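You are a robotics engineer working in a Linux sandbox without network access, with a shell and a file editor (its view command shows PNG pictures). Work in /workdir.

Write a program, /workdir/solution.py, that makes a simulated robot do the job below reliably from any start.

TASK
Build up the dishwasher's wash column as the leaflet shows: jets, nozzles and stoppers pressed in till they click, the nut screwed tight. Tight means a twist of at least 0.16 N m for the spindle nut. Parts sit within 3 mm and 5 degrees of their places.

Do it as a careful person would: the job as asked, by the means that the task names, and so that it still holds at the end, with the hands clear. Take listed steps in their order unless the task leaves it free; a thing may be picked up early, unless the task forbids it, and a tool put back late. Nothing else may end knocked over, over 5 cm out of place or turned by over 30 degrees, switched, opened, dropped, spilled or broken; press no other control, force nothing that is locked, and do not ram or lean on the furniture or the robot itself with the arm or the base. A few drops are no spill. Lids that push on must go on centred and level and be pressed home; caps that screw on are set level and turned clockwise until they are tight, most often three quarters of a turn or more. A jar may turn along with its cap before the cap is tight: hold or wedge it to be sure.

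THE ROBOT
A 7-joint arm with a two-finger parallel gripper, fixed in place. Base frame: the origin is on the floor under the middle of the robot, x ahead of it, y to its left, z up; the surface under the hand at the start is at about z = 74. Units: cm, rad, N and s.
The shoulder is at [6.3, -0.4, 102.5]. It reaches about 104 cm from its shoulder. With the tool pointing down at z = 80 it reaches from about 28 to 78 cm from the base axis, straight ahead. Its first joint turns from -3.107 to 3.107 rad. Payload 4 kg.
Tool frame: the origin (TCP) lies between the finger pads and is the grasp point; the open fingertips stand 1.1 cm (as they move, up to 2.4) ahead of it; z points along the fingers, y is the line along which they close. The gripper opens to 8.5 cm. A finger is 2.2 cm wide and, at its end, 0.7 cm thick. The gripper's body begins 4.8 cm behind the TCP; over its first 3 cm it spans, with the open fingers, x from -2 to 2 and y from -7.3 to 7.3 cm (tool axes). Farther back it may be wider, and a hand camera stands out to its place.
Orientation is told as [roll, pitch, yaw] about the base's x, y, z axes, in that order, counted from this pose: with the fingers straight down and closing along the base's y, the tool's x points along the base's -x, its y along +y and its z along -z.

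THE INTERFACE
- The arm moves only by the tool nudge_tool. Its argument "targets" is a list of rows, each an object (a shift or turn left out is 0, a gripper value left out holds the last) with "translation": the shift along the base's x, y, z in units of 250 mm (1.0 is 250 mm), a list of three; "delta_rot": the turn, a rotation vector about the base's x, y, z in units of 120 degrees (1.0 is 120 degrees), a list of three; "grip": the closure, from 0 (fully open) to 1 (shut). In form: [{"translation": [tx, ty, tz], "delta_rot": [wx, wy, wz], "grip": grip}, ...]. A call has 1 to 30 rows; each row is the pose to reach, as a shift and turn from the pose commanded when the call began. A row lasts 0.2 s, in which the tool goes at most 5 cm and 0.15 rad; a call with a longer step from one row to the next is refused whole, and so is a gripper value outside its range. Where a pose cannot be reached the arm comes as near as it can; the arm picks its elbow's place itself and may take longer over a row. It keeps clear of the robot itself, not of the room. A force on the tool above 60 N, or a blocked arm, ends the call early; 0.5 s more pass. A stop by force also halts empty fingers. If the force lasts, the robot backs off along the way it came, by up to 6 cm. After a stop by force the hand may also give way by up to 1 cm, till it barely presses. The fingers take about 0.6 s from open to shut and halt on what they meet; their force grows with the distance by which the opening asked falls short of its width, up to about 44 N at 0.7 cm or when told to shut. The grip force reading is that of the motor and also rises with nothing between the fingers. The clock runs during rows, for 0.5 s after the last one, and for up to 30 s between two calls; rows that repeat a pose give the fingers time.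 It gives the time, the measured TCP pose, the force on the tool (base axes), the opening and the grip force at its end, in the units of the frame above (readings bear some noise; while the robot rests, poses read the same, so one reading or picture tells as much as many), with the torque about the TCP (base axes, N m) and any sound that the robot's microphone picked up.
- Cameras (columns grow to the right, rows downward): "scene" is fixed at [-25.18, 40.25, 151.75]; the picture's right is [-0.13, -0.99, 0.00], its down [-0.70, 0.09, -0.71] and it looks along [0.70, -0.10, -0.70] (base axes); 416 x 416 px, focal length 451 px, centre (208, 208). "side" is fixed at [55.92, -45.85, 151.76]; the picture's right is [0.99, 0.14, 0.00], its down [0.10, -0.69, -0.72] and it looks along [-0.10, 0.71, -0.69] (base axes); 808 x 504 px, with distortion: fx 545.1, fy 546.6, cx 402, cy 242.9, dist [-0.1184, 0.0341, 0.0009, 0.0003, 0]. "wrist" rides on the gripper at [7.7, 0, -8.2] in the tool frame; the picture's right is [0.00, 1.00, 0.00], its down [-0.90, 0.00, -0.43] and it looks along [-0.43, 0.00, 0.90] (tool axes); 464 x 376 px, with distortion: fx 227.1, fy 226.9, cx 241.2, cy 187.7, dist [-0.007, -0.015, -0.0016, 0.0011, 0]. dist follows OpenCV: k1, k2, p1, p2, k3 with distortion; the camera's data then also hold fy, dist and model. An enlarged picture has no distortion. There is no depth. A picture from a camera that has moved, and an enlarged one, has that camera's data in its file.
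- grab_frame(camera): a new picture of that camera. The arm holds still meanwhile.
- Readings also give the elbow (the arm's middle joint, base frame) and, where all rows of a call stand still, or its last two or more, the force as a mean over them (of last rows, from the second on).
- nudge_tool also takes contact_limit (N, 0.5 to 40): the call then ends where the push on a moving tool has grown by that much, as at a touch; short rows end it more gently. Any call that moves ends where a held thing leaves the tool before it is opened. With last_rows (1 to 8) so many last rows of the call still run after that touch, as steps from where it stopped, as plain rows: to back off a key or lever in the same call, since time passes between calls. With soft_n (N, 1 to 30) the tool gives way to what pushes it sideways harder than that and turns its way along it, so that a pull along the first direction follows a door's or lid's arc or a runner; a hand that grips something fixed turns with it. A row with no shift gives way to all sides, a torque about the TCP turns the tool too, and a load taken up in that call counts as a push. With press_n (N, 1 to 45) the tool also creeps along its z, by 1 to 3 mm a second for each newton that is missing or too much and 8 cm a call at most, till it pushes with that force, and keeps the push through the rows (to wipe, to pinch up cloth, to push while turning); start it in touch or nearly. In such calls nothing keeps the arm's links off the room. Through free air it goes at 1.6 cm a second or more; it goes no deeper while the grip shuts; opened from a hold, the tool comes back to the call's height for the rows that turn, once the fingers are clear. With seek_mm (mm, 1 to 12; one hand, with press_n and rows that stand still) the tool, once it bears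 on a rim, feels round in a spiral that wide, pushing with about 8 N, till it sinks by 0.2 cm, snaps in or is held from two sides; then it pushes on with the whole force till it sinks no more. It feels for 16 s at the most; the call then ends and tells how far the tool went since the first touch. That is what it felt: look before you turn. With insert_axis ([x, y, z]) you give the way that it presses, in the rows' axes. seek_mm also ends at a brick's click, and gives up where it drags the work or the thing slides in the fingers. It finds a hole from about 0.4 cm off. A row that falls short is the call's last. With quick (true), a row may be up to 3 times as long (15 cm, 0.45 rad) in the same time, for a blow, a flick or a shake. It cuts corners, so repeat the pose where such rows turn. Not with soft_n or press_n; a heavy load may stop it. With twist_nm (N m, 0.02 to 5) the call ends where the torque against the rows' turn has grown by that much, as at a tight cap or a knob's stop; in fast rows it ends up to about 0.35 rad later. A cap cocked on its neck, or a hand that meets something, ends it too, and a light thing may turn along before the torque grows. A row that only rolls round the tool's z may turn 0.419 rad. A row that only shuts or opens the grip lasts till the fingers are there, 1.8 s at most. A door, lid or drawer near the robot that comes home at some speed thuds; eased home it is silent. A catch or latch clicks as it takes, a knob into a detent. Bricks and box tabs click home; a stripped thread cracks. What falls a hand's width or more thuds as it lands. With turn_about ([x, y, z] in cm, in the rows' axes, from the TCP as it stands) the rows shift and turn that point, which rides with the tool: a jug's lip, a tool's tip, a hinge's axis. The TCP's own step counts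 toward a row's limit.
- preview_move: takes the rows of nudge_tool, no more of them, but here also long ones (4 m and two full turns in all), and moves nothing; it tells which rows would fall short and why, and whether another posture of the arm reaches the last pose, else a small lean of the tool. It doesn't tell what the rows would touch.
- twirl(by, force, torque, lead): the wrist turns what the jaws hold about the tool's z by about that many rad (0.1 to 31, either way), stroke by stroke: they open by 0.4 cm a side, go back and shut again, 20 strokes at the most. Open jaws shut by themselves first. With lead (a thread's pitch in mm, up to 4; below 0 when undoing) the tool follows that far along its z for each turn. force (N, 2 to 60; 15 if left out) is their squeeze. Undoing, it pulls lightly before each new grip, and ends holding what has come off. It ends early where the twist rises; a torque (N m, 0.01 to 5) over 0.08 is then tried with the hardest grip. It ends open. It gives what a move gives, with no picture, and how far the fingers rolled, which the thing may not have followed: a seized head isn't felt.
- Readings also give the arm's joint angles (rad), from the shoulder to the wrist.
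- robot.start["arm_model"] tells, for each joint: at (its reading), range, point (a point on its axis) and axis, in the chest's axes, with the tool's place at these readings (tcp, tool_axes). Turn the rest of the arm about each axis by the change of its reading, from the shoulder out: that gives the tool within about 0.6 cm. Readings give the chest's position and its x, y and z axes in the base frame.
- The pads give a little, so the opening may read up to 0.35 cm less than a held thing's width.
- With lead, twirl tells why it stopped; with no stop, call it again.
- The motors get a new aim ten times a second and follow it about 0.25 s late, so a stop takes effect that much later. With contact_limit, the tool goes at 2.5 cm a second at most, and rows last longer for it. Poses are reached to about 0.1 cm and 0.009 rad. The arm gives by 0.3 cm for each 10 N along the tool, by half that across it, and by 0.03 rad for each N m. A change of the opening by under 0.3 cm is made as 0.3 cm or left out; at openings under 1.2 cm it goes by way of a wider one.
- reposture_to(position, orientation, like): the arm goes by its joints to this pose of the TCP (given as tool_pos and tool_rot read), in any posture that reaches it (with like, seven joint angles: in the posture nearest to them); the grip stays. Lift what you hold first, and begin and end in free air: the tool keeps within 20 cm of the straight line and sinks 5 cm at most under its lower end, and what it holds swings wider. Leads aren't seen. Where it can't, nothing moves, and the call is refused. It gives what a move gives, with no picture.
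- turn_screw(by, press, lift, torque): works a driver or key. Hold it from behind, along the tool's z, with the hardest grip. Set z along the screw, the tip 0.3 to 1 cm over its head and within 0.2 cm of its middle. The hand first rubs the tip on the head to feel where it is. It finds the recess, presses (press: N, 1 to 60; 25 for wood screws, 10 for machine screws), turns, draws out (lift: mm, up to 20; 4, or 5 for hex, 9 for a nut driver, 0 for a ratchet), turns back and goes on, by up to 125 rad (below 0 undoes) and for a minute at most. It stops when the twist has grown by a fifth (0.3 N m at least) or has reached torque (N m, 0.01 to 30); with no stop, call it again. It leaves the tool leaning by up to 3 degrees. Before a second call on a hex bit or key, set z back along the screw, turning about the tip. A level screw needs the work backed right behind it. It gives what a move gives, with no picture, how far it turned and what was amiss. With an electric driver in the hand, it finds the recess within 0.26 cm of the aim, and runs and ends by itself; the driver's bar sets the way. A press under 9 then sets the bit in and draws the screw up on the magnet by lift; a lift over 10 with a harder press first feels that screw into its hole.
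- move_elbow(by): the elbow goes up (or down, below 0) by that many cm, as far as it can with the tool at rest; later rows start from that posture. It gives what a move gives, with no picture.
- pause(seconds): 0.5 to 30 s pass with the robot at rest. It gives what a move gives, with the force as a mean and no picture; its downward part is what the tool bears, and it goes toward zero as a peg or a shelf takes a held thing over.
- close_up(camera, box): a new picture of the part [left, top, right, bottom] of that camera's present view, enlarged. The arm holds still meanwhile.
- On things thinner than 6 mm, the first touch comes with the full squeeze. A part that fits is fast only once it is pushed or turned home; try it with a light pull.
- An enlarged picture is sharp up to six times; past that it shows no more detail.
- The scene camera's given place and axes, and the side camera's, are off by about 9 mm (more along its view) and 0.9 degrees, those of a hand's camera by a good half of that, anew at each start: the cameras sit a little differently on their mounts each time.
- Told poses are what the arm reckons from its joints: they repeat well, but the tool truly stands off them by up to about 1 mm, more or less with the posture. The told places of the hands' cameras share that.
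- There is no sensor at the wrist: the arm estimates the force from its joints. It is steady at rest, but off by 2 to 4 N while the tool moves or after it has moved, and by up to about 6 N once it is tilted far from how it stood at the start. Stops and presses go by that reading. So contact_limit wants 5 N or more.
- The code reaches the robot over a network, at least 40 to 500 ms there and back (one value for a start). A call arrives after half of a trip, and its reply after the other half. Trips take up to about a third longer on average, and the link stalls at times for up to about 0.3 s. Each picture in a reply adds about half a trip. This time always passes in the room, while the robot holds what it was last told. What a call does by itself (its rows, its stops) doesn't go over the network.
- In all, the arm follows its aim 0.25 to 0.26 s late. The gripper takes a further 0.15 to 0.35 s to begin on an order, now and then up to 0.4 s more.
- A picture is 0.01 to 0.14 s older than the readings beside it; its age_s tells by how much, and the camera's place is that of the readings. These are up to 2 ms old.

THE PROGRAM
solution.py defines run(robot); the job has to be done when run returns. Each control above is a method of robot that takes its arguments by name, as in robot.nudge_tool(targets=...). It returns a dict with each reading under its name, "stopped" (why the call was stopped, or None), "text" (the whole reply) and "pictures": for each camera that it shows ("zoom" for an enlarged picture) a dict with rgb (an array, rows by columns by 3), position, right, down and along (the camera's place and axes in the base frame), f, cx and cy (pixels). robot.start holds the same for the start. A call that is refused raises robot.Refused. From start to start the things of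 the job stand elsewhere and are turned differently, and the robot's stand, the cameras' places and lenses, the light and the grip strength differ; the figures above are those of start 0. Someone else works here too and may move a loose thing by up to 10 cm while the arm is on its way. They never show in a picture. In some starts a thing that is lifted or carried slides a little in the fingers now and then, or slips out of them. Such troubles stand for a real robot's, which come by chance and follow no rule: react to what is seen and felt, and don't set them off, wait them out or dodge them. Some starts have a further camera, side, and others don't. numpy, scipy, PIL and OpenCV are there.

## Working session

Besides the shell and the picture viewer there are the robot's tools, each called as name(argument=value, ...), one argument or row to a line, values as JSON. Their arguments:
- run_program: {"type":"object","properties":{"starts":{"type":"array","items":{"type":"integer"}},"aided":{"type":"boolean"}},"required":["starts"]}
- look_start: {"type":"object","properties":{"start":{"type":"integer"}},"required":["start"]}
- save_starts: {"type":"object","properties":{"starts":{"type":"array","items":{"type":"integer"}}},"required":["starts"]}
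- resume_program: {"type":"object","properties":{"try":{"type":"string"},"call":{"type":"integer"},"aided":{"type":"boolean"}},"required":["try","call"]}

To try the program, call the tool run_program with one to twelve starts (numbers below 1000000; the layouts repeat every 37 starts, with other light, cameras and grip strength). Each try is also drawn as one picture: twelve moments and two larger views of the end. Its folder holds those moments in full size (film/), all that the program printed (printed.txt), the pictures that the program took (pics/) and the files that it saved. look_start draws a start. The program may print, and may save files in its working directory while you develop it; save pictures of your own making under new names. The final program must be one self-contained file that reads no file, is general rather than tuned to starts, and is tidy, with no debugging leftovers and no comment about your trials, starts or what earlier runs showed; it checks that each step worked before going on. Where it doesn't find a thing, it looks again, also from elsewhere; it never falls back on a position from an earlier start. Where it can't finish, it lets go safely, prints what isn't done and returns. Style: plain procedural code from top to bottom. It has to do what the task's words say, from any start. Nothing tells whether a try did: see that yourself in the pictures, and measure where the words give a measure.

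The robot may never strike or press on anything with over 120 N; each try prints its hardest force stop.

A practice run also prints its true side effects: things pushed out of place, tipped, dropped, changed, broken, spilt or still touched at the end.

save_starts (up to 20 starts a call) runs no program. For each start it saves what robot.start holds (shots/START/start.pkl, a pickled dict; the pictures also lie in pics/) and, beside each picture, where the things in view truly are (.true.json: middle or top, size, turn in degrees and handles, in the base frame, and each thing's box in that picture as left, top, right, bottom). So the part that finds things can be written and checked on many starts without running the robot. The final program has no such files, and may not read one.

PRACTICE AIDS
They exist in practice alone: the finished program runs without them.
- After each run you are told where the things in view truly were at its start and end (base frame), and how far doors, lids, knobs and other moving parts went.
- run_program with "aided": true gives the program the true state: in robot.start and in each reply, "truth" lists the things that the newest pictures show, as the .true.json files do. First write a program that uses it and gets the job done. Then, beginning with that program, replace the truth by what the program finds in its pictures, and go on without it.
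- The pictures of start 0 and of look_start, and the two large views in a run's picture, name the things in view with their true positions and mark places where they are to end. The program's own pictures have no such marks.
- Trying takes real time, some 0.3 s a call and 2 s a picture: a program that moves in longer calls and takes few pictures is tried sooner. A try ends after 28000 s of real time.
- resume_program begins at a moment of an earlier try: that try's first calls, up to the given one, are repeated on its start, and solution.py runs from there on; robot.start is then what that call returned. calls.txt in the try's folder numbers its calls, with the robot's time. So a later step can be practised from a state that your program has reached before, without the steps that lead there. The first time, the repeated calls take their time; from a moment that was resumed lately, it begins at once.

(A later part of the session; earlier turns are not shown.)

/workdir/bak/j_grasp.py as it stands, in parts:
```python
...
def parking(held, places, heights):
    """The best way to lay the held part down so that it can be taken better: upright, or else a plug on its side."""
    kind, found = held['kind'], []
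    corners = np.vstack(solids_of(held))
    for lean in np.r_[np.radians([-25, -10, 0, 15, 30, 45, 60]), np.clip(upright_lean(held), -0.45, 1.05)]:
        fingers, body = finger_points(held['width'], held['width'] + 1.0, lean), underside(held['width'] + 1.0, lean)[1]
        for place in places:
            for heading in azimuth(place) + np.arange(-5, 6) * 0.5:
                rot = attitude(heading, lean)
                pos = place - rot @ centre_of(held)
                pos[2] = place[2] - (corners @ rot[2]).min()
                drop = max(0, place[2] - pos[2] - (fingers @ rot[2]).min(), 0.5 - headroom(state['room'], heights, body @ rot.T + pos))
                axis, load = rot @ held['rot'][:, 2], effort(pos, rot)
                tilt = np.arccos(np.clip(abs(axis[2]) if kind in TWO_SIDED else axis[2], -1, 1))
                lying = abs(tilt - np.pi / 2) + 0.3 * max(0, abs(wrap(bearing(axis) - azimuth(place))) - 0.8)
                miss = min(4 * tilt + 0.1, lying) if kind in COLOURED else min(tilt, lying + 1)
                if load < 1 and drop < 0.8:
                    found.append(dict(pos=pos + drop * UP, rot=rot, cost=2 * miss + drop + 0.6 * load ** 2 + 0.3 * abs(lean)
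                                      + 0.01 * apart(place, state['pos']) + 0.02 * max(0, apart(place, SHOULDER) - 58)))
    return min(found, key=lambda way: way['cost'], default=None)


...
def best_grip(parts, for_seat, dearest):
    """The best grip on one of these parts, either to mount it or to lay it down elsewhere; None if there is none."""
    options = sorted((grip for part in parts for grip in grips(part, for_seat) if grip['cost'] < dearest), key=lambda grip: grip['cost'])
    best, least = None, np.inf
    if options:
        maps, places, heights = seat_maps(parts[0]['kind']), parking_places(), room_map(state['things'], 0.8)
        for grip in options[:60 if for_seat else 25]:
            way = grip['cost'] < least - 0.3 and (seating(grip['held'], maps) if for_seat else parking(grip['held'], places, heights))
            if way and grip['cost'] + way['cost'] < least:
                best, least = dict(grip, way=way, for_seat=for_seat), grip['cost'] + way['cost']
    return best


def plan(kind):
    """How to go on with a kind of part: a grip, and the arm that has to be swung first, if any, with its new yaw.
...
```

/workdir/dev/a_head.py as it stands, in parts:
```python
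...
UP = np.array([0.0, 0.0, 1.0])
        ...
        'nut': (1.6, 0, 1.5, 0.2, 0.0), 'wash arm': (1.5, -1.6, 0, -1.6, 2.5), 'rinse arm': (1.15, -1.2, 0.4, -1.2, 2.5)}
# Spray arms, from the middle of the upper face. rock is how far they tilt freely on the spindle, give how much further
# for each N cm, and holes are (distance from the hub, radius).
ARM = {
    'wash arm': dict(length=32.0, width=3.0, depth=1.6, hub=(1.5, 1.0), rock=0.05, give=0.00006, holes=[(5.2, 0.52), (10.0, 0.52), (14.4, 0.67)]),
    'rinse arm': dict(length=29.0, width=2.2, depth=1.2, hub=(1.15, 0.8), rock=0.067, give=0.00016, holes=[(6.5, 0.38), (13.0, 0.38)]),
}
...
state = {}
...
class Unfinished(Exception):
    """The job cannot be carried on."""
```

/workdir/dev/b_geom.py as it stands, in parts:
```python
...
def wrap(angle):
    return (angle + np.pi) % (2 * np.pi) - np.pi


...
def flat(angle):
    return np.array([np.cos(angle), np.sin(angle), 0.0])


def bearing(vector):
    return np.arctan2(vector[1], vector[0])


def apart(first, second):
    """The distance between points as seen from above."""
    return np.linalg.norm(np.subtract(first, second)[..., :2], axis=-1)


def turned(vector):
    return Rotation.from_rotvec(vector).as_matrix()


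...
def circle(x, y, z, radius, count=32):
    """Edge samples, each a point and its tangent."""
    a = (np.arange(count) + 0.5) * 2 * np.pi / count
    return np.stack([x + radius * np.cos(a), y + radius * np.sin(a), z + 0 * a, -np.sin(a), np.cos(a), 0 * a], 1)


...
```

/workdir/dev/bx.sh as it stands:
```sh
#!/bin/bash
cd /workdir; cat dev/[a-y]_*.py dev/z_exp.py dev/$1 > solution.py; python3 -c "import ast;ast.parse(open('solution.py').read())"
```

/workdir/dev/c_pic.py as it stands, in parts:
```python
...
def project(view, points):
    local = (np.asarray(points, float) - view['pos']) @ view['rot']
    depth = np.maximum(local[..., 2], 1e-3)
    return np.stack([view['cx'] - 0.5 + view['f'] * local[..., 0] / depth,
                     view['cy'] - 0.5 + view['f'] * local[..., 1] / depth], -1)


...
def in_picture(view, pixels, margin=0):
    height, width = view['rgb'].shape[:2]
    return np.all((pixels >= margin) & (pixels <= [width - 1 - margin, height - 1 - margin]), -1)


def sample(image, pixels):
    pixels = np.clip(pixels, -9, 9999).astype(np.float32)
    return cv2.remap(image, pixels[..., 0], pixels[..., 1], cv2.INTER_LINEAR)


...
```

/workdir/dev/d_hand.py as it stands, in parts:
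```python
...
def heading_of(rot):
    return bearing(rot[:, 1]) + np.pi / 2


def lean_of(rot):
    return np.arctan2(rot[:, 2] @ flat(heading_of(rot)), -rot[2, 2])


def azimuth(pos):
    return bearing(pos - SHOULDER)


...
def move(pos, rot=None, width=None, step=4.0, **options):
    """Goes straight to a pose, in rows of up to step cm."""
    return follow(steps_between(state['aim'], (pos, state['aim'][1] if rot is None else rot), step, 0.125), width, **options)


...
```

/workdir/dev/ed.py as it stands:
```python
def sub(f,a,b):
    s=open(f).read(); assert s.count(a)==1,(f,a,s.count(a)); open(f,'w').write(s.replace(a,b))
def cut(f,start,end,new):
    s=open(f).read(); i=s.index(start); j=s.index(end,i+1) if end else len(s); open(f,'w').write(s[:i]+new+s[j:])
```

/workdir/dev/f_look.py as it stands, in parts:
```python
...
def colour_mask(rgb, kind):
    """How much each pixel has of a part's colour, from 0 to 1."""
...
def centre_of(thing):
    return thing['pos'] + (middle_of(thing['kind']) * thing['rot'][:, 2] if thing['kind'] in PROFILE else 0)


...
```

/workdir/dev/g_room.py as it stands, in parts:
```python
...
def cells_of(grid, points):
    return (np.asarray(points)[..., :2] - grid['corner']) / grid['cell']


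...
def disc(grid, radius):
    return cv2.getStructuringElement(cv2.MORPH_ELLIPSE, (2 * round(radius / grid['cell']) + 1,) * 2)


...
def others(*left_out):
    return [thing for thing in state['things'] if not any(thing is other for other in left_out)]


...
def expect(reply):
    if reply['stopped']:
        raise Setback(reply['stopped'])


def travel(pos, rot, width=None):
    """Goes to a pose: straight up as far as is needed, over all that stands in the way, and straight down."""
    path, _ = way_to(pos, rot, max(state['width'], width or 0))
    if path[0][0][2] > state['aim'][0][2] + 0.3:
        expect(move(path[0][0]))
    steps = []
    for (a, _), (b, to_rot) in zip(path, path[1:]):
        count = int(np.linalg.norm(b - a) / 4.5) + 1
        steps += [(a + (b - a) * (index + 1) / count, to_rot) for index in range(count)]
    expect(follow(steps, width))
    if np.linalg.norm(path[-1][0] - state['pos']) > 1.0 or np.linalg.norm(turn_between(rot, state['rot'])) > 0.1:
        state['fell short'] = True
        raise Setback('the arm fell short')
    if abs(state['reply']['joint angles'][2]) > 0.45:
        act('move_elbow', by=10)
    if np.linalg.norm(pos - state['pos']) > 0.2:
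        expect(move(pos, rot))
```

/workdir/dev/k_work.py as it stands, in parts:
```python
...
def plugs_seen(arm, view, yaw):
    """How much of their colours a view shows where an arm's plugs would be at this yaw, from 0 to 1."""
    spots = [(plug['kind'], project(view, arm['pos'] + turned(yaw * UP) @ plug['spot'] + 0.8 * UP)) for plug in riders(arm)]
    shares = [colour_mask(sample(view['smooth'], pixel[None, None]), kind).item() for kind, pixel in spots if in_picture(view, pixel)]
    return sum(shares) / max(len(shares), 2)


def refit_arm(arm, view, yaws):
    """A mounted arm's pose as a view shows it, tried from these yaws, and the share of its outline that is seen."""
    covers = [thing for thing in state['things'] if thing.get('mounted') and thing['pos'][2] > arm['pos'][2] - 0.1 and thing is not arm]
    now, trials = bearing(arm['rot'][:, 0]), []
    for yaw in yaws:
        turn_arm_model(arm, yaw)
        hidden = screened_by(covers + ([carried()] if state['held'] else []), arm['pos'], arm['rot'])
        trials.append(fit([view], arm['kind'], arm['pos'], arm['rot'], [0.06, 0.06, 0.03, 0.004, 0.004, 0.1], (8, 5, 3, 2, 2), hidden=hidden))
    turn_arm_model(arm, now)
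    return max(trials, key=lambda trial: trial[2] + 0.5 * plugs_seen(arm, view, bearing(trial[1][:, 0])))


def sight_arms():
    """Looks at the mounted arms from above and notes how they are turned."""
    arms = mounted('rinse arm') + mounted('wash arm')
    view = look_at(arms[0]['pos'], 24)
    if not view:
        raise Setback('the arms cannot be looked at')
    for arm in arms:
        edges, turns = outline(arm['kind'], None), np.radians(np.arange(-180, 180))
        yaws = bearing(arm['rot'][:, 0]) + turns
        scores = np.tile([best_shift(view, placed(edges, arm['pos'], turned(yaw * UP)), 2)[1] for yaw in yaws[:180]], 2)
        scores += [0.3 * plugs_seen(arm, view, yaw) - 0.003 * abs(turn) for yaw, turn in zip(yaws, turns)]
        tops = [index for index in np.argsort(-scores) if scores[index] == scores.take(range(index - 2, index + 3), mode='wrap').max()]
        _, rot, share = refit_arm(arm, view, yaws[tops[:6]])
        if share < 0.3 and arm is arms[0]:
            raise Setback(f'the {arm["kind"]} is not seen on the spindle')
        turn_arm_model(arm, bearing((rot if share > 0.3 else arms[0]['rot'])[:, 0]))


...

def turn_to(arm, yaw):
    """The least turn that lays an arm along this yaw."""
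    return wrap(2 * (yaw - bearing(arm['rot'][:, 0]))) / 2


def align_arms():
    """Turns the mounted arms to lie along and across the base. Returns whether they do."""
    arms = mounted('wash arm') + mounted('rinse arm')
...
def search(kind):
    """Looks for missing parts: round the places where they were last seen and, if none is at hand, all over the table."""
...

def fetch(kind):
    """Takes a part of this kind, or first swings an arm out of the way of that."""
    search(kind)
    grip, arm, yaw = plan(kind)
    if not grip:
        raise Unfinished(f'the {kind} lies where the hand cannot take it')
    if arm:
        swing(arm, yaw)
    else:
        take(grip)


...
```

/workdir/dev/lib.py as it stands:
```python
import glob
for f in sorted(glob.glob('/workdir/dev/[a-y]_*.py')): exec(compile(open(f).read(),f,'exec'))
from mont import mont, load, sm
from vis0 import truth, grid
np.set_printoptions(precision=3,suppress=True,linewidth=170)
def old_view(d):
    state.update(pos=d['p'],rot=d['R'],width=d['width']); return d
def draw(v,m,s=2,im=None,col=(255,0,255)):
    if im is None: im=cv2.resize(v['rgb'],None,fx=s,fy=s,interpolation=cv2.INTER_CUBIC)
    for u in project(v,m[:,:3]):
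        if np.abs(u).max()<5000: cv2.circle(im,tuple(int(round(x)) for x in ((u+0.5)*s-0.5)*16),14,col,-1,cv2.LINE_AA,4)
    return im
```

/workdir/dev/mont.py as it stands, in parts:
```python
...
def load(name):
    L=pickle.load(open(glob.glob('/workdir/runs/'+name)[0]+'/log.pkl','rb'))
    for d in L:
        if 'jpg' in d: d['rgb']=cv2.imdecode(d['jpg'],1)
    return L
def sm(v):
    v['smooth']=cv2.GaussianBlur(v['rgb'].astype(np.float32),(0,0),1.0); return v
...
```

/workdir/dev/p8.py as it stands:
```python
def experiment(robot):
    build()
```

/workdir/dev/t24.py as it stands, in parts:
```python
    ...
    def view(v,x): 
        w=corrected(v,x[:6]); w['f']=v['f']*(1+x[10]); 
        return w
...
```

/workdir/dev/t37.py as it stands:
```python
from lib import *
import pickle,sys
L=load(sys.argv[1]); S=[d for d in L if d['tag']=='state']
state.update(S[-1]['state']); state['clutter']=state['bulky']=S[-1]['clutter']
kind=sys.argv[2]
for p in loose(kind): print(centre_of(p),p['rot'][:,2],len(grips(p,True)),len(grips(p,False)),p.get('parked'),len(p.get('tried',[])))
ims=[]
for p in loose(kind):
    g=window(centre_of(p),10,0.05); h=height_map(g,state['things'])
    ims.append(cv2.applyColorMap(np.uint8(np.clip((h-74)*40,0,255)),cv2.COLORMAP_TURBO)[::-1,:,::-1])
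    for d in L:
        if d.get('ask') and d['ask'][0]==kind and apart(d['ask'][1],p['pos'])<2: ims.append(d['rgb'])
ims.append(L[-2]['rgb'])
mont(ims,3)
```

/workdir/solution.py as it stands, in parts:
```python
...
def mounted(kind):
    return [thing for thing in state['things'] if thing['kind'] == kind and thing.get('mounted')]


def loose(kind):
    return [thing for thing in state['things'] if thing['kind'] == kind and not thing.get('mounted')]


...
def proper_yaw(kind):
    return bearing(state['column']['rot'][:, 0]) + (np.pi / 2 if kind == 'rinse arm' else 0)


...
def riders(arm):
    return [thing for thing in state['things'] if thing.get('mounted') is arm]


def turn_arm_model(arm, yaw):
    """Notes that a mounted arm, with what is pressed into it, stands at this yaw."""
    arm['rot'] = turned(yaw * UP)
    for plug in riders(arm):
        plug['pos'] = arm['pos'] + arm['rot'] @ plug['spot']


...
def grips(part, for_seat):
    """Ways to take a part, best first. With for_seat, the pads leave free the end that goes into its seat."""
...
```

View /workdir/m.png

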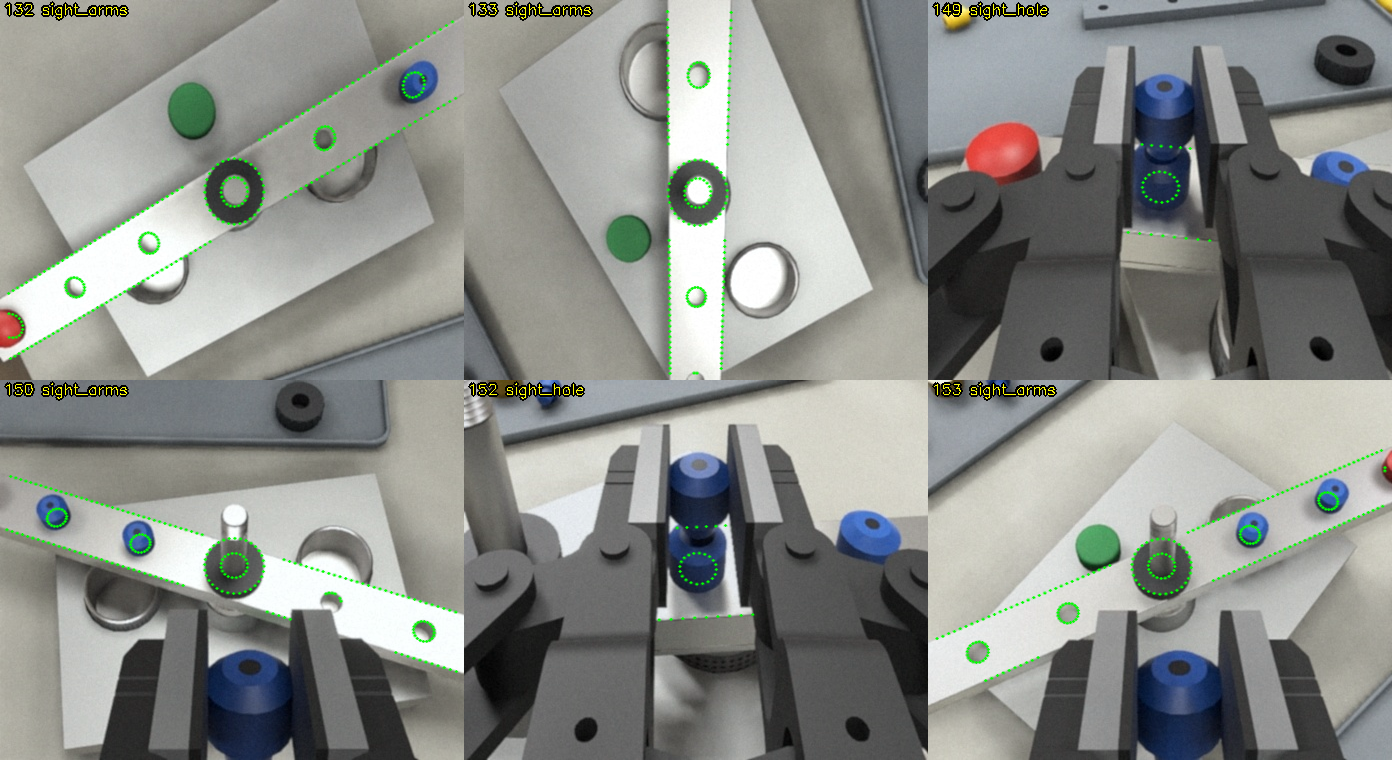

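```bash
cd /workdir/dev; cat > e1.py <<'EOF'
from ed import *
sub('k_work.py','''    """How much of their colours a view shows where an arm's plugs would be at this yaw, from 0 to 1."""
    spots = [(plug['kind'], project(view, arm['pos'] + turned(yaw * UP) @ plug['spot'] + 0.8 * UP)) for plug in riders(arm)]
    shares = [colour_mask(sample(view['smooth'], pixel[None, None]), kind).item() for kind, pixel in spots if in_picture(view, pixel)]
    return sum(shares) / max(len(shares), 2)
''','''    """How many of an arm's plugs a view shows where they would be at this yaw."""
    spots = [(plug['kind'], project(view, arm['pos'] + turned(yaw * UP) @ plug['spot'] + 0.8 * UP)) for plug in riders(arm)]
    return sum(colour_mask(sample(view['smooth'], pixel[None, None]), kind).item() for kind, pixel in spots if in_picture(view, pixel))
''')
sub('k_work.py',"trial[2] + 0.5 * plugs_seen(","trial[2] + 0.15 * plugs_seen(")
sub('k_work.py',"scores += [0.3 * plugs_seen(","scores += [0.1 * plugs_seen(")
sub('k_work.py','''        turn_arm_model(arm, bearing((rot if share > 0.3 else arms[0]['rot'])[:, 0]))
''','''        yaw = bearing(arm['rot'][:, 0]) + turn_to(arm, bearing((rot if share > 0.3 else arms[0]['rot'])[:, 0]))
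        turn_arm_model(arm, yaw + np.pi * (plugs_seen(arm, view, yaw + np.pi) > plugs_seen(arm, view, yaw) + 0.6))
''')
sub('k_work.py','''def turn_to(arm, yaw):
    """The least turn that lays an arm along this yaw."""
    return wrap(2 * (yaw - bearing(arm['rot'][:, 0]))) / 2


''','')
sub('k_work.py','''def sight_arms():
    """Looks at the mounted arms from above and notes how they are turned."""''','''def turn_to(arm, yaw):
    """The least turn that lays an arm along this yaw."""
    return wrap(2 * (yaw - bearing(arm['rot'][:, 0]))) / 2


def sight_arms():
    """Looks at the mounted arms from above and notes how they are turned. Only its plugs can tell an arm's ends apart."""''')
EOF
python3 e1.py
cat > t38.py <<'EOF'
from lib import *
import pickle,sys,lib,time
rng=np.random.default_rng(0)
for f in sys.argv[1:]:
    L=load(f); n=0
    for i,d in enumerate(L):
        if d['tag'] not in ('sight_arm','sight_arms') or 'fits' not in d: continue
        prv=[e for e in L[:i] if e['tag']=='state'][-1]; nxt=[e for e in L[i:] if e['tag']=='state'][0]
        st=prv if prv['kind'] not in ARM and prv['kind']!='nut' else nxt
        state.update(pickle.loads(pickle.dumps(st['state']))); state['held']=d['held']; old_view(d)
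        kind,pos,rot=d['fits'][0]
        if not mounted(kind): continue
        ref=bearing(mounted(kind)[0]['rot'][:,0])+turn_to(mounted(kind)[0],bearing(rot[:,0]))
        for a in mounted('wash arm')+mounted('rinse arm'): turn_arm_model(a,bearing(a['rot'][:,0])+rng.uniform(-.5,.5))
        lib.look_at=lambda *a: sm(d)
        t=time.time(); n+=1
        try: sight_arms()
        except Setback as e: print(f,d['n'],e); continue
        e=np.degrees(wrap(bearing(mounted(kind)[0]['rot'][:,0])-ref))
        if abs(e)>0.15: print(f,d['n'],kind,'diff %.2f'%e,'t %.1f'%(time.time()-t),[round(np.degrees(turn_to(a,proper_yaw(a['kind']))),1) for a in mounted('wash arm')+mounted('rinse arm')],flush=True)
    print(f,n,'checked',flush=True)
EOF
nproc; ls ../runs | grep -E "^(027|031)" | OMP_NUM_THREADS=1 xargs -P 4 -n 1 python3 t38.py 2>&1 | tail -70
```

```text
2
027_start0 202 rinse arm diff 180.00 t 1.8 [np.float64(0.3), np.float64(-81.6)]
027_start12 209 wash arm diff -0.28 t 1.6 [np.float64(-58.8), np.float64(-35.7)]
027_start11 11 checked
027_start12 211 wash arm diff -0.30 t 1.7 [np.float64(-58.8), np.float64(-35.7)]
027_start14 184 rinse arm diff 179.99 t 1.7 [np.float64(1.0), np.float64(29.8)]
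027_start0 17 checked
027_start14 221 rinse arm diff 179.94 t 1.8 [np.float64(1.2), np.float64(88.2)]
027_start13 32 checked
027_start12 34 checked
027_start14 23 checked
027_start3 25 checked
027_start6 141 wash arm diff -0.18 t 0.9 [np.float64(-56.8)]
027_start6 212 wash arm diff 179.99 t 1.9 [np.float64(-89.0), np.float64(1.0)]
027_start5 210 rinse arm diff 64.94 t 2.0 [np.float64(-60.1), np.float64(-36.7)]
027_start7 224 wash arm diff -5.89 t 1.9 [np.float64(-84.7), np.float64(-2.2)]
027_start6 213 rinse arm diff -0.96 t 2.0 [np.float64(-89.1), np.float64(1.0)]
027_start7 225 wash arm diff -4.34 t 1.9 [np.float64(-86.3), np.float64(-2.2)]
027_start5 212 rinse arm diff 67.88 t 2.1 [np.float64(-60.2), np.float64(-36.7)]
027_start7 226 wash arm diff -4.39 t 2.0 [np.float64(-86.3), np.float64(-2.2)]
027_start7 13 checked
027_start6 215 rinse arm diff 179.98 t 2.1 [np.float64(-89.4), np.float64(-65.4)]
027_start8 2 checked
027_start6 216 wash arm diff 180.00 t 2.0 [np.float64(-89.4), np.float64(-65.4)]
027_start9 110 wash arm diff 180.00 t 1.0 [np.float64(-0.3)]
027_start6 218 wash arm diff -180.00 t 1.8 [np.float64(-89.4), np.float64(-65.4)]
027_start4 21 checked
027_start6 223 wash arm diff 0.42 t 2.1 [np.float64(-0.9), np.float64(21.6)]
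031_start15 7 checked
027_start6 224 wash arm diff 0.41 t 2.1 [np.float64(-0.9), np.float64(21.6)]
027_start5 224 wash arm diff 0.29 t 2.0 [np.float64(0.1), np.float64(1.6)]
027_start5 225 wash arm diff 0.30 t 1.8 [np.float64(0.1), np.float64(1.6)]
027_start6 30 checked
031_start16 212 wash arm diff 180.00 t 2.3 [np.float64(89.8), np.float64(-66.2)]
031_start16 213 wash arm diff 180.00 t 2.4 [np.float64(89.8), np.float64(-66.3)]
031_start16 214 wash arm diff 180.00 t 2.3 [np.float64(89.8), np.float64(-66.3)]
027_start9 21 checked
027_start5 37 checked
031_start16 217 wash arm diff 180.00 t 2.0 [np.float64(89.5), np.float64(67.7)]
031_start17 22 checked
031_start16 29 checked
031_start39 2 checked
031_start38 17 checked
031_start41 15 checked
031_start18 30 checked
031_start46 129 wash arm diff 180.00 t 1.1 [np.float64(0.5)]
031_start19 39 checked
031_start47 15 checked
031_start46 20 checked
031_start44 27 checked
031_start8 25 checked
```

```bash
cd /workdir/dev; python3 t37.py 031_start15 nozzle
```

```text
[77.241  6.626 74.675] [-0.743 -0.669 -0.002] 0 0 None 0
```

View /workdir/m.png

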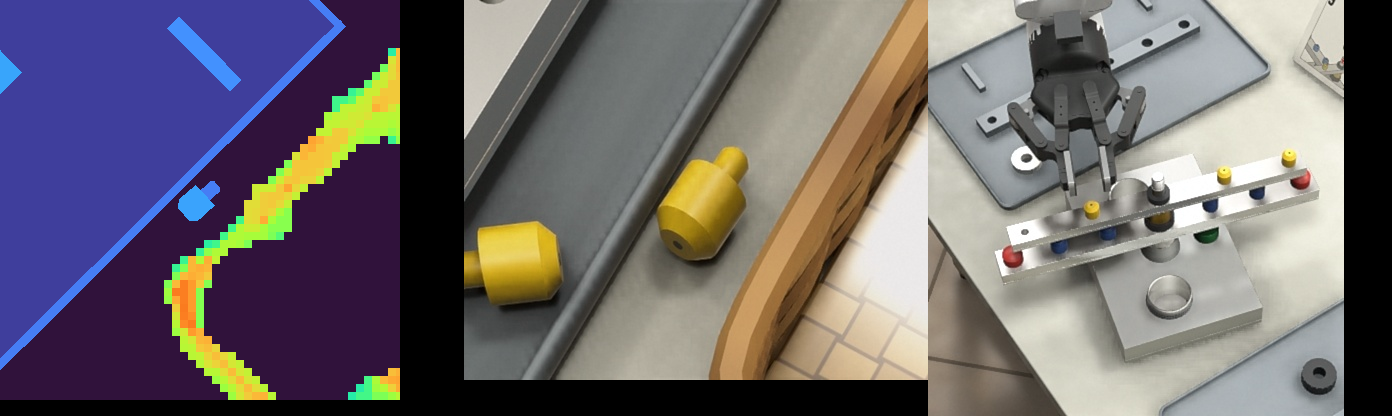

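```bash
cd /workdir/dev; cat > t39.py <<'EOF'
from lib import *
import pickle,sys,lib,time
L=load('031_start15'); S=[d for d in L if d['tag']=='state']
state.update(S[-1]['state']); cl=S[-1]['clutter']
p=loose('nozzle')[0]
for er in (0,0.4,0.8):
    state['clutter']=state['bulky']=cv2.erode(cl,disc(state['room'],er))
    t=time.time(); G=grips(p,False); print(er,len(G),len(grips(p,True)),time.time()-t)
    for g in G[:4]: print('   ',np.degrees(heading_of(g['rot'])).round(),np.degrees(lean_of(g['rot'])).round(),round(g['cost'],2),round(g['held']['width'],2),round(g['opening'],2),g['pos'])
state['clutter']=cl
for a in np.arange(0,360,15):
  for d in (2,4):
    q=dict(p,pos=p['pos']+d*flat(np.radians(a)))
    if 200<a<260: state['things']=others(p,*loose('nozzle'))+[q]; G=grips(q,False); print(a,d,len(G),G and round(G[0]['cost'],2))
EOF
python3 t39.py; grep -n -B12 -A3 "#129" ../runs/031_start46/out.txt | cut -c1-170 | tail -22;  grep -n -B12 -A3 "#110" ../runs/027_start9/out.txt | cut -c1-170 | tail -20
```

```text
0 0 0 0.26615381240844727
0.4 6 0 0.24221587181091309
    -48.0 20.0 1.32 2.2 2.64 [77.102  6.78  76.623]
    132.0 -15.0 1.47 2.2 2.64 [77.167  6.709 76.669]
    -48.0 40.0 1.81 2.2 2.64 [76.76   7.16  76.632]
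    -40.0 20.0 2.04 2.26 2.7 [77.025  6.787 76.739]
0.8 30 0 0.2549400329589844
    140.0 -15.0 0.84 2.26 3.66 [77.402  6.464 76.588]
    132.0 -15.0 0.87 2.2 3.0 [77.301  6.56  76.593]
    140.0 -15.0 0.88 2.26 3.06 [77.326  6.529 76.588]
    -48.0 20.0 0.95 2.2 3.0 [77.169  6.706 76.623]
210 2 0 []
210 4 0 []
225 2 0 []
225 4 0 []
240 2 0 []
240 4 0 []
255 2 0 []
255 4 0 []
100-  423 332     fit refit_loose stopper share 0.96 d [-0.15 -0.09 -0.  ] turn [ 0. -0. -0.] #125
101-  429 338     held d [-0.14  0.   -0.15] y -0.01 -0 [0.23, 0.68] #126
102-  431 339    taken w 1.99 held [-0.23  0.    2.48] lean -0 [0.82, 0.23, 0.68] #126
103-  431 339   seat [14.4  0.   0. ] lean -0 head 2 short 0.00
104-  438 343     held d [-0.02  0.    0.03] y 0.01 0 [0.69, 0.69] #127
105-  438 344     arm wash arm share 0.75 d [ 0.01  0.04 -0.01] dyaw -0.22 off -0.47 #128
106-  442 346    .slide_in 6 p [42.04, 15.06, 84.1] F [0.8, -0.7, 2.4] w 1.99 38.00 stop stopped in row 8: the force on the tool changed by 
107-  443 347     bear 84.09 [42.04 15.16 84.02] [0.4, -1.3, 5.7]
108-  446 348     bear 83.57 [42.1  14.44 83.56] [-0.3, 0.7, 1.3]
109-  446 348    fed h -0.27 sag 0.72 
110-  452 354    press False [ 0.45  0.05 -0.76] [-0.9, -4.4, 37.8]
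111-  458 357   > press_with_fingertips
112:  460 359     arm wash arm share 0.87 d [ 0.04  0.05 -0.  ] dyaw 0.00 off -0.47 #129
113-  466 362     arm wash arm share 1.00 d [0.   0.02 0.  ] dyaw 0.02 off -0.44 #130
114-  466 363     fit sits stopper share 0.93 d [ 0.01 -0.04  0.13] turn [ 0.  0. -0.] #131
115-  466 363    sits True
113-  424 307     fit refit_loose stopper share 0.74 d [-0.03 -0.04 -0.  ] turn [0. 0. 0.] #106
114-  431 313     held d [-0.    0.    0.01] y -0.00 -0 [0.03, 0.03] #107
115-  432 314    taken w 2.00 held [-0.05  0.    2.47] lean -0 [0.9, 0.03, 0.03] #107
116-  432 314   seat [14.4  0.   0. ] lean -0 head 3 short 0.00
117-  439 317     held d [ 0.05  0.   -0.13] y -0.00 0 [0.87, 0.87] #108
118-  439 318     arm wash arm share 0.85 d [-0.01 -0.03  0.  ] dyaw -0.25 off 0.28 #109
119-  444 321    .slide_in 6 p [42.1, 14.96, 84.04] F [-1.0, -0.4, 3.3] w 2.00 34.90 stop stopped in row 9: the force on the tool changed by 
120-  445 322     bear 84.09 [42.19 14.93 83.99] [-1.1, -1.0, 7.4]
121-  447 323     bear 83.54 [42.17 14.3  83.51] [-0.9, 0.4, 2.0]
122-  447 323    fed h -0.36 sag 0.72 
123-  454 329    press False [ 0.52  0.07 -0.69] [-1.6, -3.5, 41.1]
124-  459 332   > press_with_fingertips
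125:  461 334     arm wash arm share 0.79 d [0.05 0.04 0.  ] dyaw -0.01 off 0.27 #110
126-  466 336       joints move_elbow press_with_fingertips [0.428, 0.422, 0.068, 1.965, -0.042, 0.756, -0.251] [42.02, 14.46, 87.01] lean -0 from 0.46
127-  466 337     arm wash arm share 0.88 d [-0.01  0.04  0.  ] dyaw -0.13 off 0.14 #111
128-  466 338     fit sits stopper share 0.95 d [-0.01 -0.02  0.17] turn [-0. -0.  0.] #112
```

```bash
cd /workdir/dev; cat > e2.py <<'EOF'
from ed import *
sub('j_grasp.py','''                lying = abs(tilt - np.pi / 2) + 0.3 * max(0, abs(wrap(bearing(axis) - azimuth(place))) - 0.8)
''','''                lying = abs(tilt - np.pi / 2) + (tilt > TIPS_BACK) + 0.3 * max(0, abs(wrap(bearing(axis) - azimuth(place))) - 0.8)
''')
sub('a_head.py','''# Spray arms, from''','''# A part that is let go at more than this tilt falls back on its head.
TIPS_BACK = 2.0
# Spray arms, from''')
sub('j_grasp.py','''        for grip in options[:60 if for_seat else 25]:
            way''','''        leans = [round(lean_of(grip['rot']), 2) for grip in options]
        varied = [grip for index, grip in enumerate(options) if index < 20 or leans[:index].count(leans[index]) < 5]
        for grip in options[:60] if for_seat else varied:
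            way''')
sub('g_room.py','''    if np.linalg.norm(pos - state['pos']) > 0.2:
        expect(move(pos, rot))''','''    if np.linalg.norm(pos - state['pos']) > 0.2:
        expect(move(pos, rot, step=2, contact_limit=12))''')
sub('k_work.py','''def fetch(kind):
    """Takes a part of this kind, or first swings an arm out of the way of that."""
    search(kind)
    grip, arm, yaw = plan(kind)
    if not grip:
        raise Unfinished(f'the {kind} lies where the hand cannot take it')
''','''def trim_clutter(part):
    """Narrows the things round a part a little on the map, on which they stand wider than they are."""
    room, near = state['room'], np.zeros(state['room']['size'], np.uint8)
    cv2.circle(near, np.int32(cells_of(room, centre_of(part))).tolist(), int(8 / room['cell']), 1, cv2.FILLED)
    state['clutter'] = np.where(near, cv2.erode(state['clutter'], disc(room, room['cell'])), state['clutter'])


def fetch(kind):
    """Takes a part of this kind, or first swings an arm out of the way of that."""
    search(kind)
    for _ in range(4):
        grip, arm, yaw = plan(kind)
        if grip:
            break
        trim_clutter(loose(kind)[0])
    else:
        raise Unfinished(f'the {kind} lies where the hand cannot take it')
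''')
EOF
python3 e2.py
cat > t40.py <<'EOF'
from lib import *
import pickle,sys,time
for f in sys.argv[1:]:
    L=pickle.load(open('/workdir/runs/%s/log.pkl'%f,'rb'))
    S=[d for d in L if d['tag']=='state']
    out=open('/workdir/runs/%s/out.txt'%f).read().split('\n')
    for d in S[:-1]:
        old=[l for l in out if ' plan ' in l and int(l.split()[1])==d['call']]
        if not old or 'PARK' not in old[0]: continue
        state.update(pickle.loads(pickle.dumps(d['state']))); state['clutter']=state['bulky']=S[-1]['clutter']
        t=time.time(); g,arm,yaw=plan(d['kind'])
        print(f,old[0][12:],'\n      ->','seat' if g['for_seat'] else 'PARK',centre_of(g['part']).round(1),'lean %.0f/%.0f cost %.2f %.2f'%(np.degrees(lean_of(g['rot'])),np.degrees(lean_of(g['way']['rot'])),g['cost'],g['way']['cost']),'end tilt %.0f'%np.degrees(np.arccos((g['way']['rot']@g['held']['rot'])[2,2])),'t %.1f'%(time.time()-t),flush=True)
EOF
ls ../runs | grep -E "^(031)" | OMP_NUM_THREADS=1 xargs -P 2 -n 1 python3 t40.py 2>&1 | cut -c1-150 | tail -70
```

```text
031_start19 plan jet PARK [58.57 17.46 74.9 ] tilt 90 lean 0 0 head -23 w 1.60 3.00 cost 0.04 0.20 short   
      -> PARK [58.6 17.5 74.9] lean 0/0 cost 0.04 0.20 end tilt 90 t 1.1
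031_start19 plan jet PARK [32.99  2.44 75.31] tilt 90 lean -15 -10 head 3 w 1.90 2.70 cost 1.32 0.44 short   
      -> PARK [33.   2.4 75.3] lean -15/-10 cost 1.32 0.44 end tilt 86 t 0.6
031_start17 plan jet PARK [ 6.95 55.2  74.78] tilt 90 lean 0 0 head 47 w 2.26 3.06 cost 0.69 0.32 short   
      -> PARK [ 7.  55.2 74.8] lean 0/0 cost 0.69 0.32 end tilt 90 t 1.7
031_start17 plan jet PARK [19.55 54.44 75.18] tilt 90 lean 0 0 head 54 w 1.90 3.30 cost 0.69 0.28 short   
      -> PARK [19.6 54.4 75.2] lean 0/0 cost 0.69 0.28 end tilt 90 t 0.7
031_start19 plan nozzle PARK [ 38.54 -51.44  75.21] tilt 91 lean 0 0 head -50 w 2.26 3.66 cost 0.36 0.22 short   
      -> PARK [ 38.5 -51.4  75.2] lean 0/0 cost 0.36 0.22 end tilt 91 t 2.0
031_start17 plan nozzle PARK [46.67 10.5  75.08] tilt 90 lean 0 0 head -39 w 1.71 2.51 cost 0.84 0.18 short   
      -> PARK [46.7 10.5 75.1] lean 0/0 cost 0.84 0.18 end tilt 90 t 1.3
031_start17 plan nozzle PARK [42.14 10.69 75.08] tilt 90 lean 0 0 head 28 w 2.20 2.64 cost 1.66 0.26 short   
      -> PARK [42.1 10.7 75.1] lean 0/0 cost 1.66 0.26 end tilt 90 t 0.7
031_start19 plan nozzle PARK [ 30.   -50.05  74.8 ] tilt 90 lean 0 0 head 61 w 2.26 3.66 cost 0.40 0.29 short   
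      -> PARK [ 30.  -50.   74.8] lean 0/0 cost 0.40 0.29 end tilt 90 t 1.4
031_start19 plan nozzle PARK [ 45.36 -66.05  74.8 ] tilt 91 lean -15 -10 head -145 w 1.71 3.11 cost 1.16 0.51 short   
      -> PARK [ 45.4 -66.   74.8] lean -15/-10 cost 1.16 0.51 end tilt 86 t 1.1
031_start19 plan nozzle PARK [ 48.38 -50.12  75.2 ] tilt 89 lean 0 0 head -46 w 2.22 2.66 cost 1.61 0.20 short   
      -> PARK [ 48.4 -50.1  75.2] lean 0/0 cost 1.61 0.20 end tilt 89 t 0.7
031_start38 plan jet PARK [26.35 61.04 74.8 ] tilt 90 lean 0 0 head 130 w 2.08 3.48 cost 0.34 0.22 short   
      -> PARK [26.4 61.  74.8] lean 0/0 cost 0.34 0.22 end tilt 90 t 2.3
031_start38 plan jet PARK [30.11 57.43 74.81] tilt 90 lean -15 -10 head -116 w 1.89 3.29 cost 0.71 0.42 short   
      -> PARK [30.1 57.4 74.8] lean -15/-10 cost 0.71 0.42 end tilt 95 t 1.5
031_start38 plan jet PARK [21.37 32.19 75.21] tilt 89 lean -15 -10 head -8 w 1.97 2.77 cost 1.63 0.30 short   
      -> PARK [21.4 32.2 75.2] lean -15/-10 cost 1.63 0.30 end tilt 93 t 0.8
031_start39 plan stopper PARK [27.4  73.65 74.8 ] tilt 179 lean 30 -26 head -44 w 2.00 3.40 cost 1.13 1.84 short   
      -> PARK [27.4 73.6 74.8] lean 45/-25 cost 1.37 1.32 end tilt 110 t 3.6
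031_start44 plan jet PARK [34.17 46.63 75.21] tilt 90 lean 0 0 head -113 w 1.60 3.00 cost 0.07 0.24 short   
      -> PARK [34.2 46.6 75.2] lean 0/0 cost 0.07 0.24 end tilt 90 t 2.4
031_start46 plan jet PARK [25.5  53.76 75.18] tilt 91 lean 0 0 head 60 w 2.07 3.47 cost 0.33 0.29 short   
      -> PARK [25.5 53.8 75.2] lean 0/0 cost 0.33 0.29 end tilt 91 t 1.7
031_start46 plan jet PARK [14.35 31.22 74.77] tilt 90 lean 0 0 head 113 w 1.60 3.00 cost 0.60 0.29 short   
      -> PARK [14.3 31.2 74.8] lean 0/0 cost 0.60 0.29 end tilt 90 t 1.5
031_start44 plan jet PARK [16.66 50.68 74.82] tilt 91 lean 0 0 head 52 w 2.32 2.76 cost 1.06 0.40 short   
      -> PARK [16.7 50.7 74.8] lean 0/0 cost 1.06 0.40 end tilt 91 t 3.3
031_start46 plan jet PARK [10.42 51.86 75.1 ] tilt 136 lean 0 45 head 39 w 1.92 3.32 cost 0.57 1.23 short   
      -> PARK [10.4 51.9 75.1] lean 40/-10 cost 1.04 0.49 end tilt 95 t 3.2
031_start44 plan jet PARK [30.95 65.35 74.81] tilt 90 lean 20 15 head 57 w 1.60 3.00 cost 0.63 1.00 short   
      -> PARK [31.  65.3 74.8] lean 20/15 cost 0.63 1.00 end tilt 95 t 3.0
031_start46 plan nozzle PARK [70.54  1.4  74.68] tilt 91 lean 0 0 head 41 w 2.29 3.69 cost 0.36 0.33 short   
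      -> PARK [70.5  1.4 74.7] lean 0/0 cost 0.36 0.33 end tilt 91 t 2.4
031_start44 plan jet PARK [29.57 49.41 75.54] tilt 137 lean 40 -25 head -111 w 2.09 3.49 cost 1.24 0.56 short   
      -> PARK [29.6 49.4 75.5] lean 40/-25 cost 1.24 0.56 end tilt 94 t 2.2
031_start46 plan nozzle PARK [62.89 -1.36 74.67] tilt 89 lean 0 0 head -44 w 1.89 3.29 cost 0.40 0.16 short   
      -> PARK [62.9 -1.4 74.7] lean 0/0 cost 0.40 0.16 end tilt 89 t 1.8
031_start46 plan nozzle PARK [72.34 20.8  75.07] tilt 90 lean 0 0 head -112 w 2.23 3.63 cost 0.51 0.19 short   
      -> PARK [72.3 20.8 75.1] lean 0/0 cost 0.51 0.19 end tilt 90 t 1.3
031_start44 plan nozzle PARK [73.63 14.97 75.11] tilt 90 lean 0 0 head -16 w 1.40 2.80 cost 0.20 0.36 short   
      -> PARK [73.6 15.  75.1] lean 0/0 cost 0.20 0.36 end tilt 90 t 2.4
031_start46 plan nozzle PARK [52.86  0.18 75.08] tilt 88 lean 0 0 head 42 w 2.22 2.66 cost 1.94 0.42 short   
      -> PARK [52.9  0.2 75.1] lean 0/0 cost 1.94 0.42 end tilt 88 t 1.0
031_start47 plan jet PARK [24.68 37.82 74.77] tilt 90 lean 0 0 head -2 w 1.60 3.00 cost 0.15 0.34 short   
      -> PARK [24.7 37.8 74.8] lean 0/0 cost 0.15 0.34 end tilt 90 t 0.8
031_start44 plan nozzle PARK [55.03  1.1  74.72] tilt 91 lean 0 0 head 33 w 1.77 3.17 cost 0.34 0.37 short   
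      -> PARK [55.   1.1 74.7] lean 0/0 cost 0.34 0.37 end tilt 91 t 2.3
031_start47 plan nozzle PARK [67.24 16.   75.07] tilt 89 lean 0 0 head 44 w 1.40 2.80 cost 0.10 0.14 short   
      -> PARK [67.2 16.  75.1] lean 0/0 cost 0.10 0.14 end tilt 89 t 1.4
031_start47 plan nozzle PARK [82.52 -3.23 74.66] tilt 90 lean 20 0 head 36 w 2.20 3.60 cost 0.80 0.07 short   
      -> PARK [82.5 -3.2 74.7] lean 20/0 cost 0.80 0.07 end tilt 90 t 0.8
031_start44 plan nozzle PARK [62.09 11.84 75.11] tilt 90 lean 0 0 head 122 w 1.89 3.29 cost 0.47 0.31 short   
      -> PARK [62.1 11.8 75.1] lean 0/0 cost 0.47 0.31 end tilt 90 t 1.5
031_start47 plan nozzle PARK [74.54 16.63 75.07] tilt 90 lean 0 0 head -58 w 2.29 3.09 cost 1.13 0.28 short   
      -> PARK [74.5 16.6 75.1] lean 0/0 cost 1.13 0.28 end tilt 90 t 0.7
031_start44 plan nozzle PARK [69.51 12.34 75.11] tilt 90 lean 0 0 head 124 w 1.63 2.07 cost 0.98 0.18 short   
      -> PARK [69.5 12.3 75.1] lean 0/0 cost 0.98 0.18 end tilt 90 t 0.8
031_start8 plan jet PARK [22.14 64.86 75.18] tilt 180 lean -5 45 head 74 w 1.60 3.00 cost 0.23 2.66 short   
      -> PARK [21.  40.1 75.3] lean 40/30 cost 1.76 0.48 end tilt 86 t 6.3
031_start8 plan jet PARK [21.04 40.13 75.28] tilt 90 lean 0 0 head -26 w 2.34 3.14 cost 0.56 0.25 short   
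      -> PARK [21.  40.1 75.3] lean 0/0 cost 0.56 0.25 end tilt 90 t 0.8
```

```bash
cd /workdir/dev; ./bx.sh p8.py
```

```text
(no output)
```

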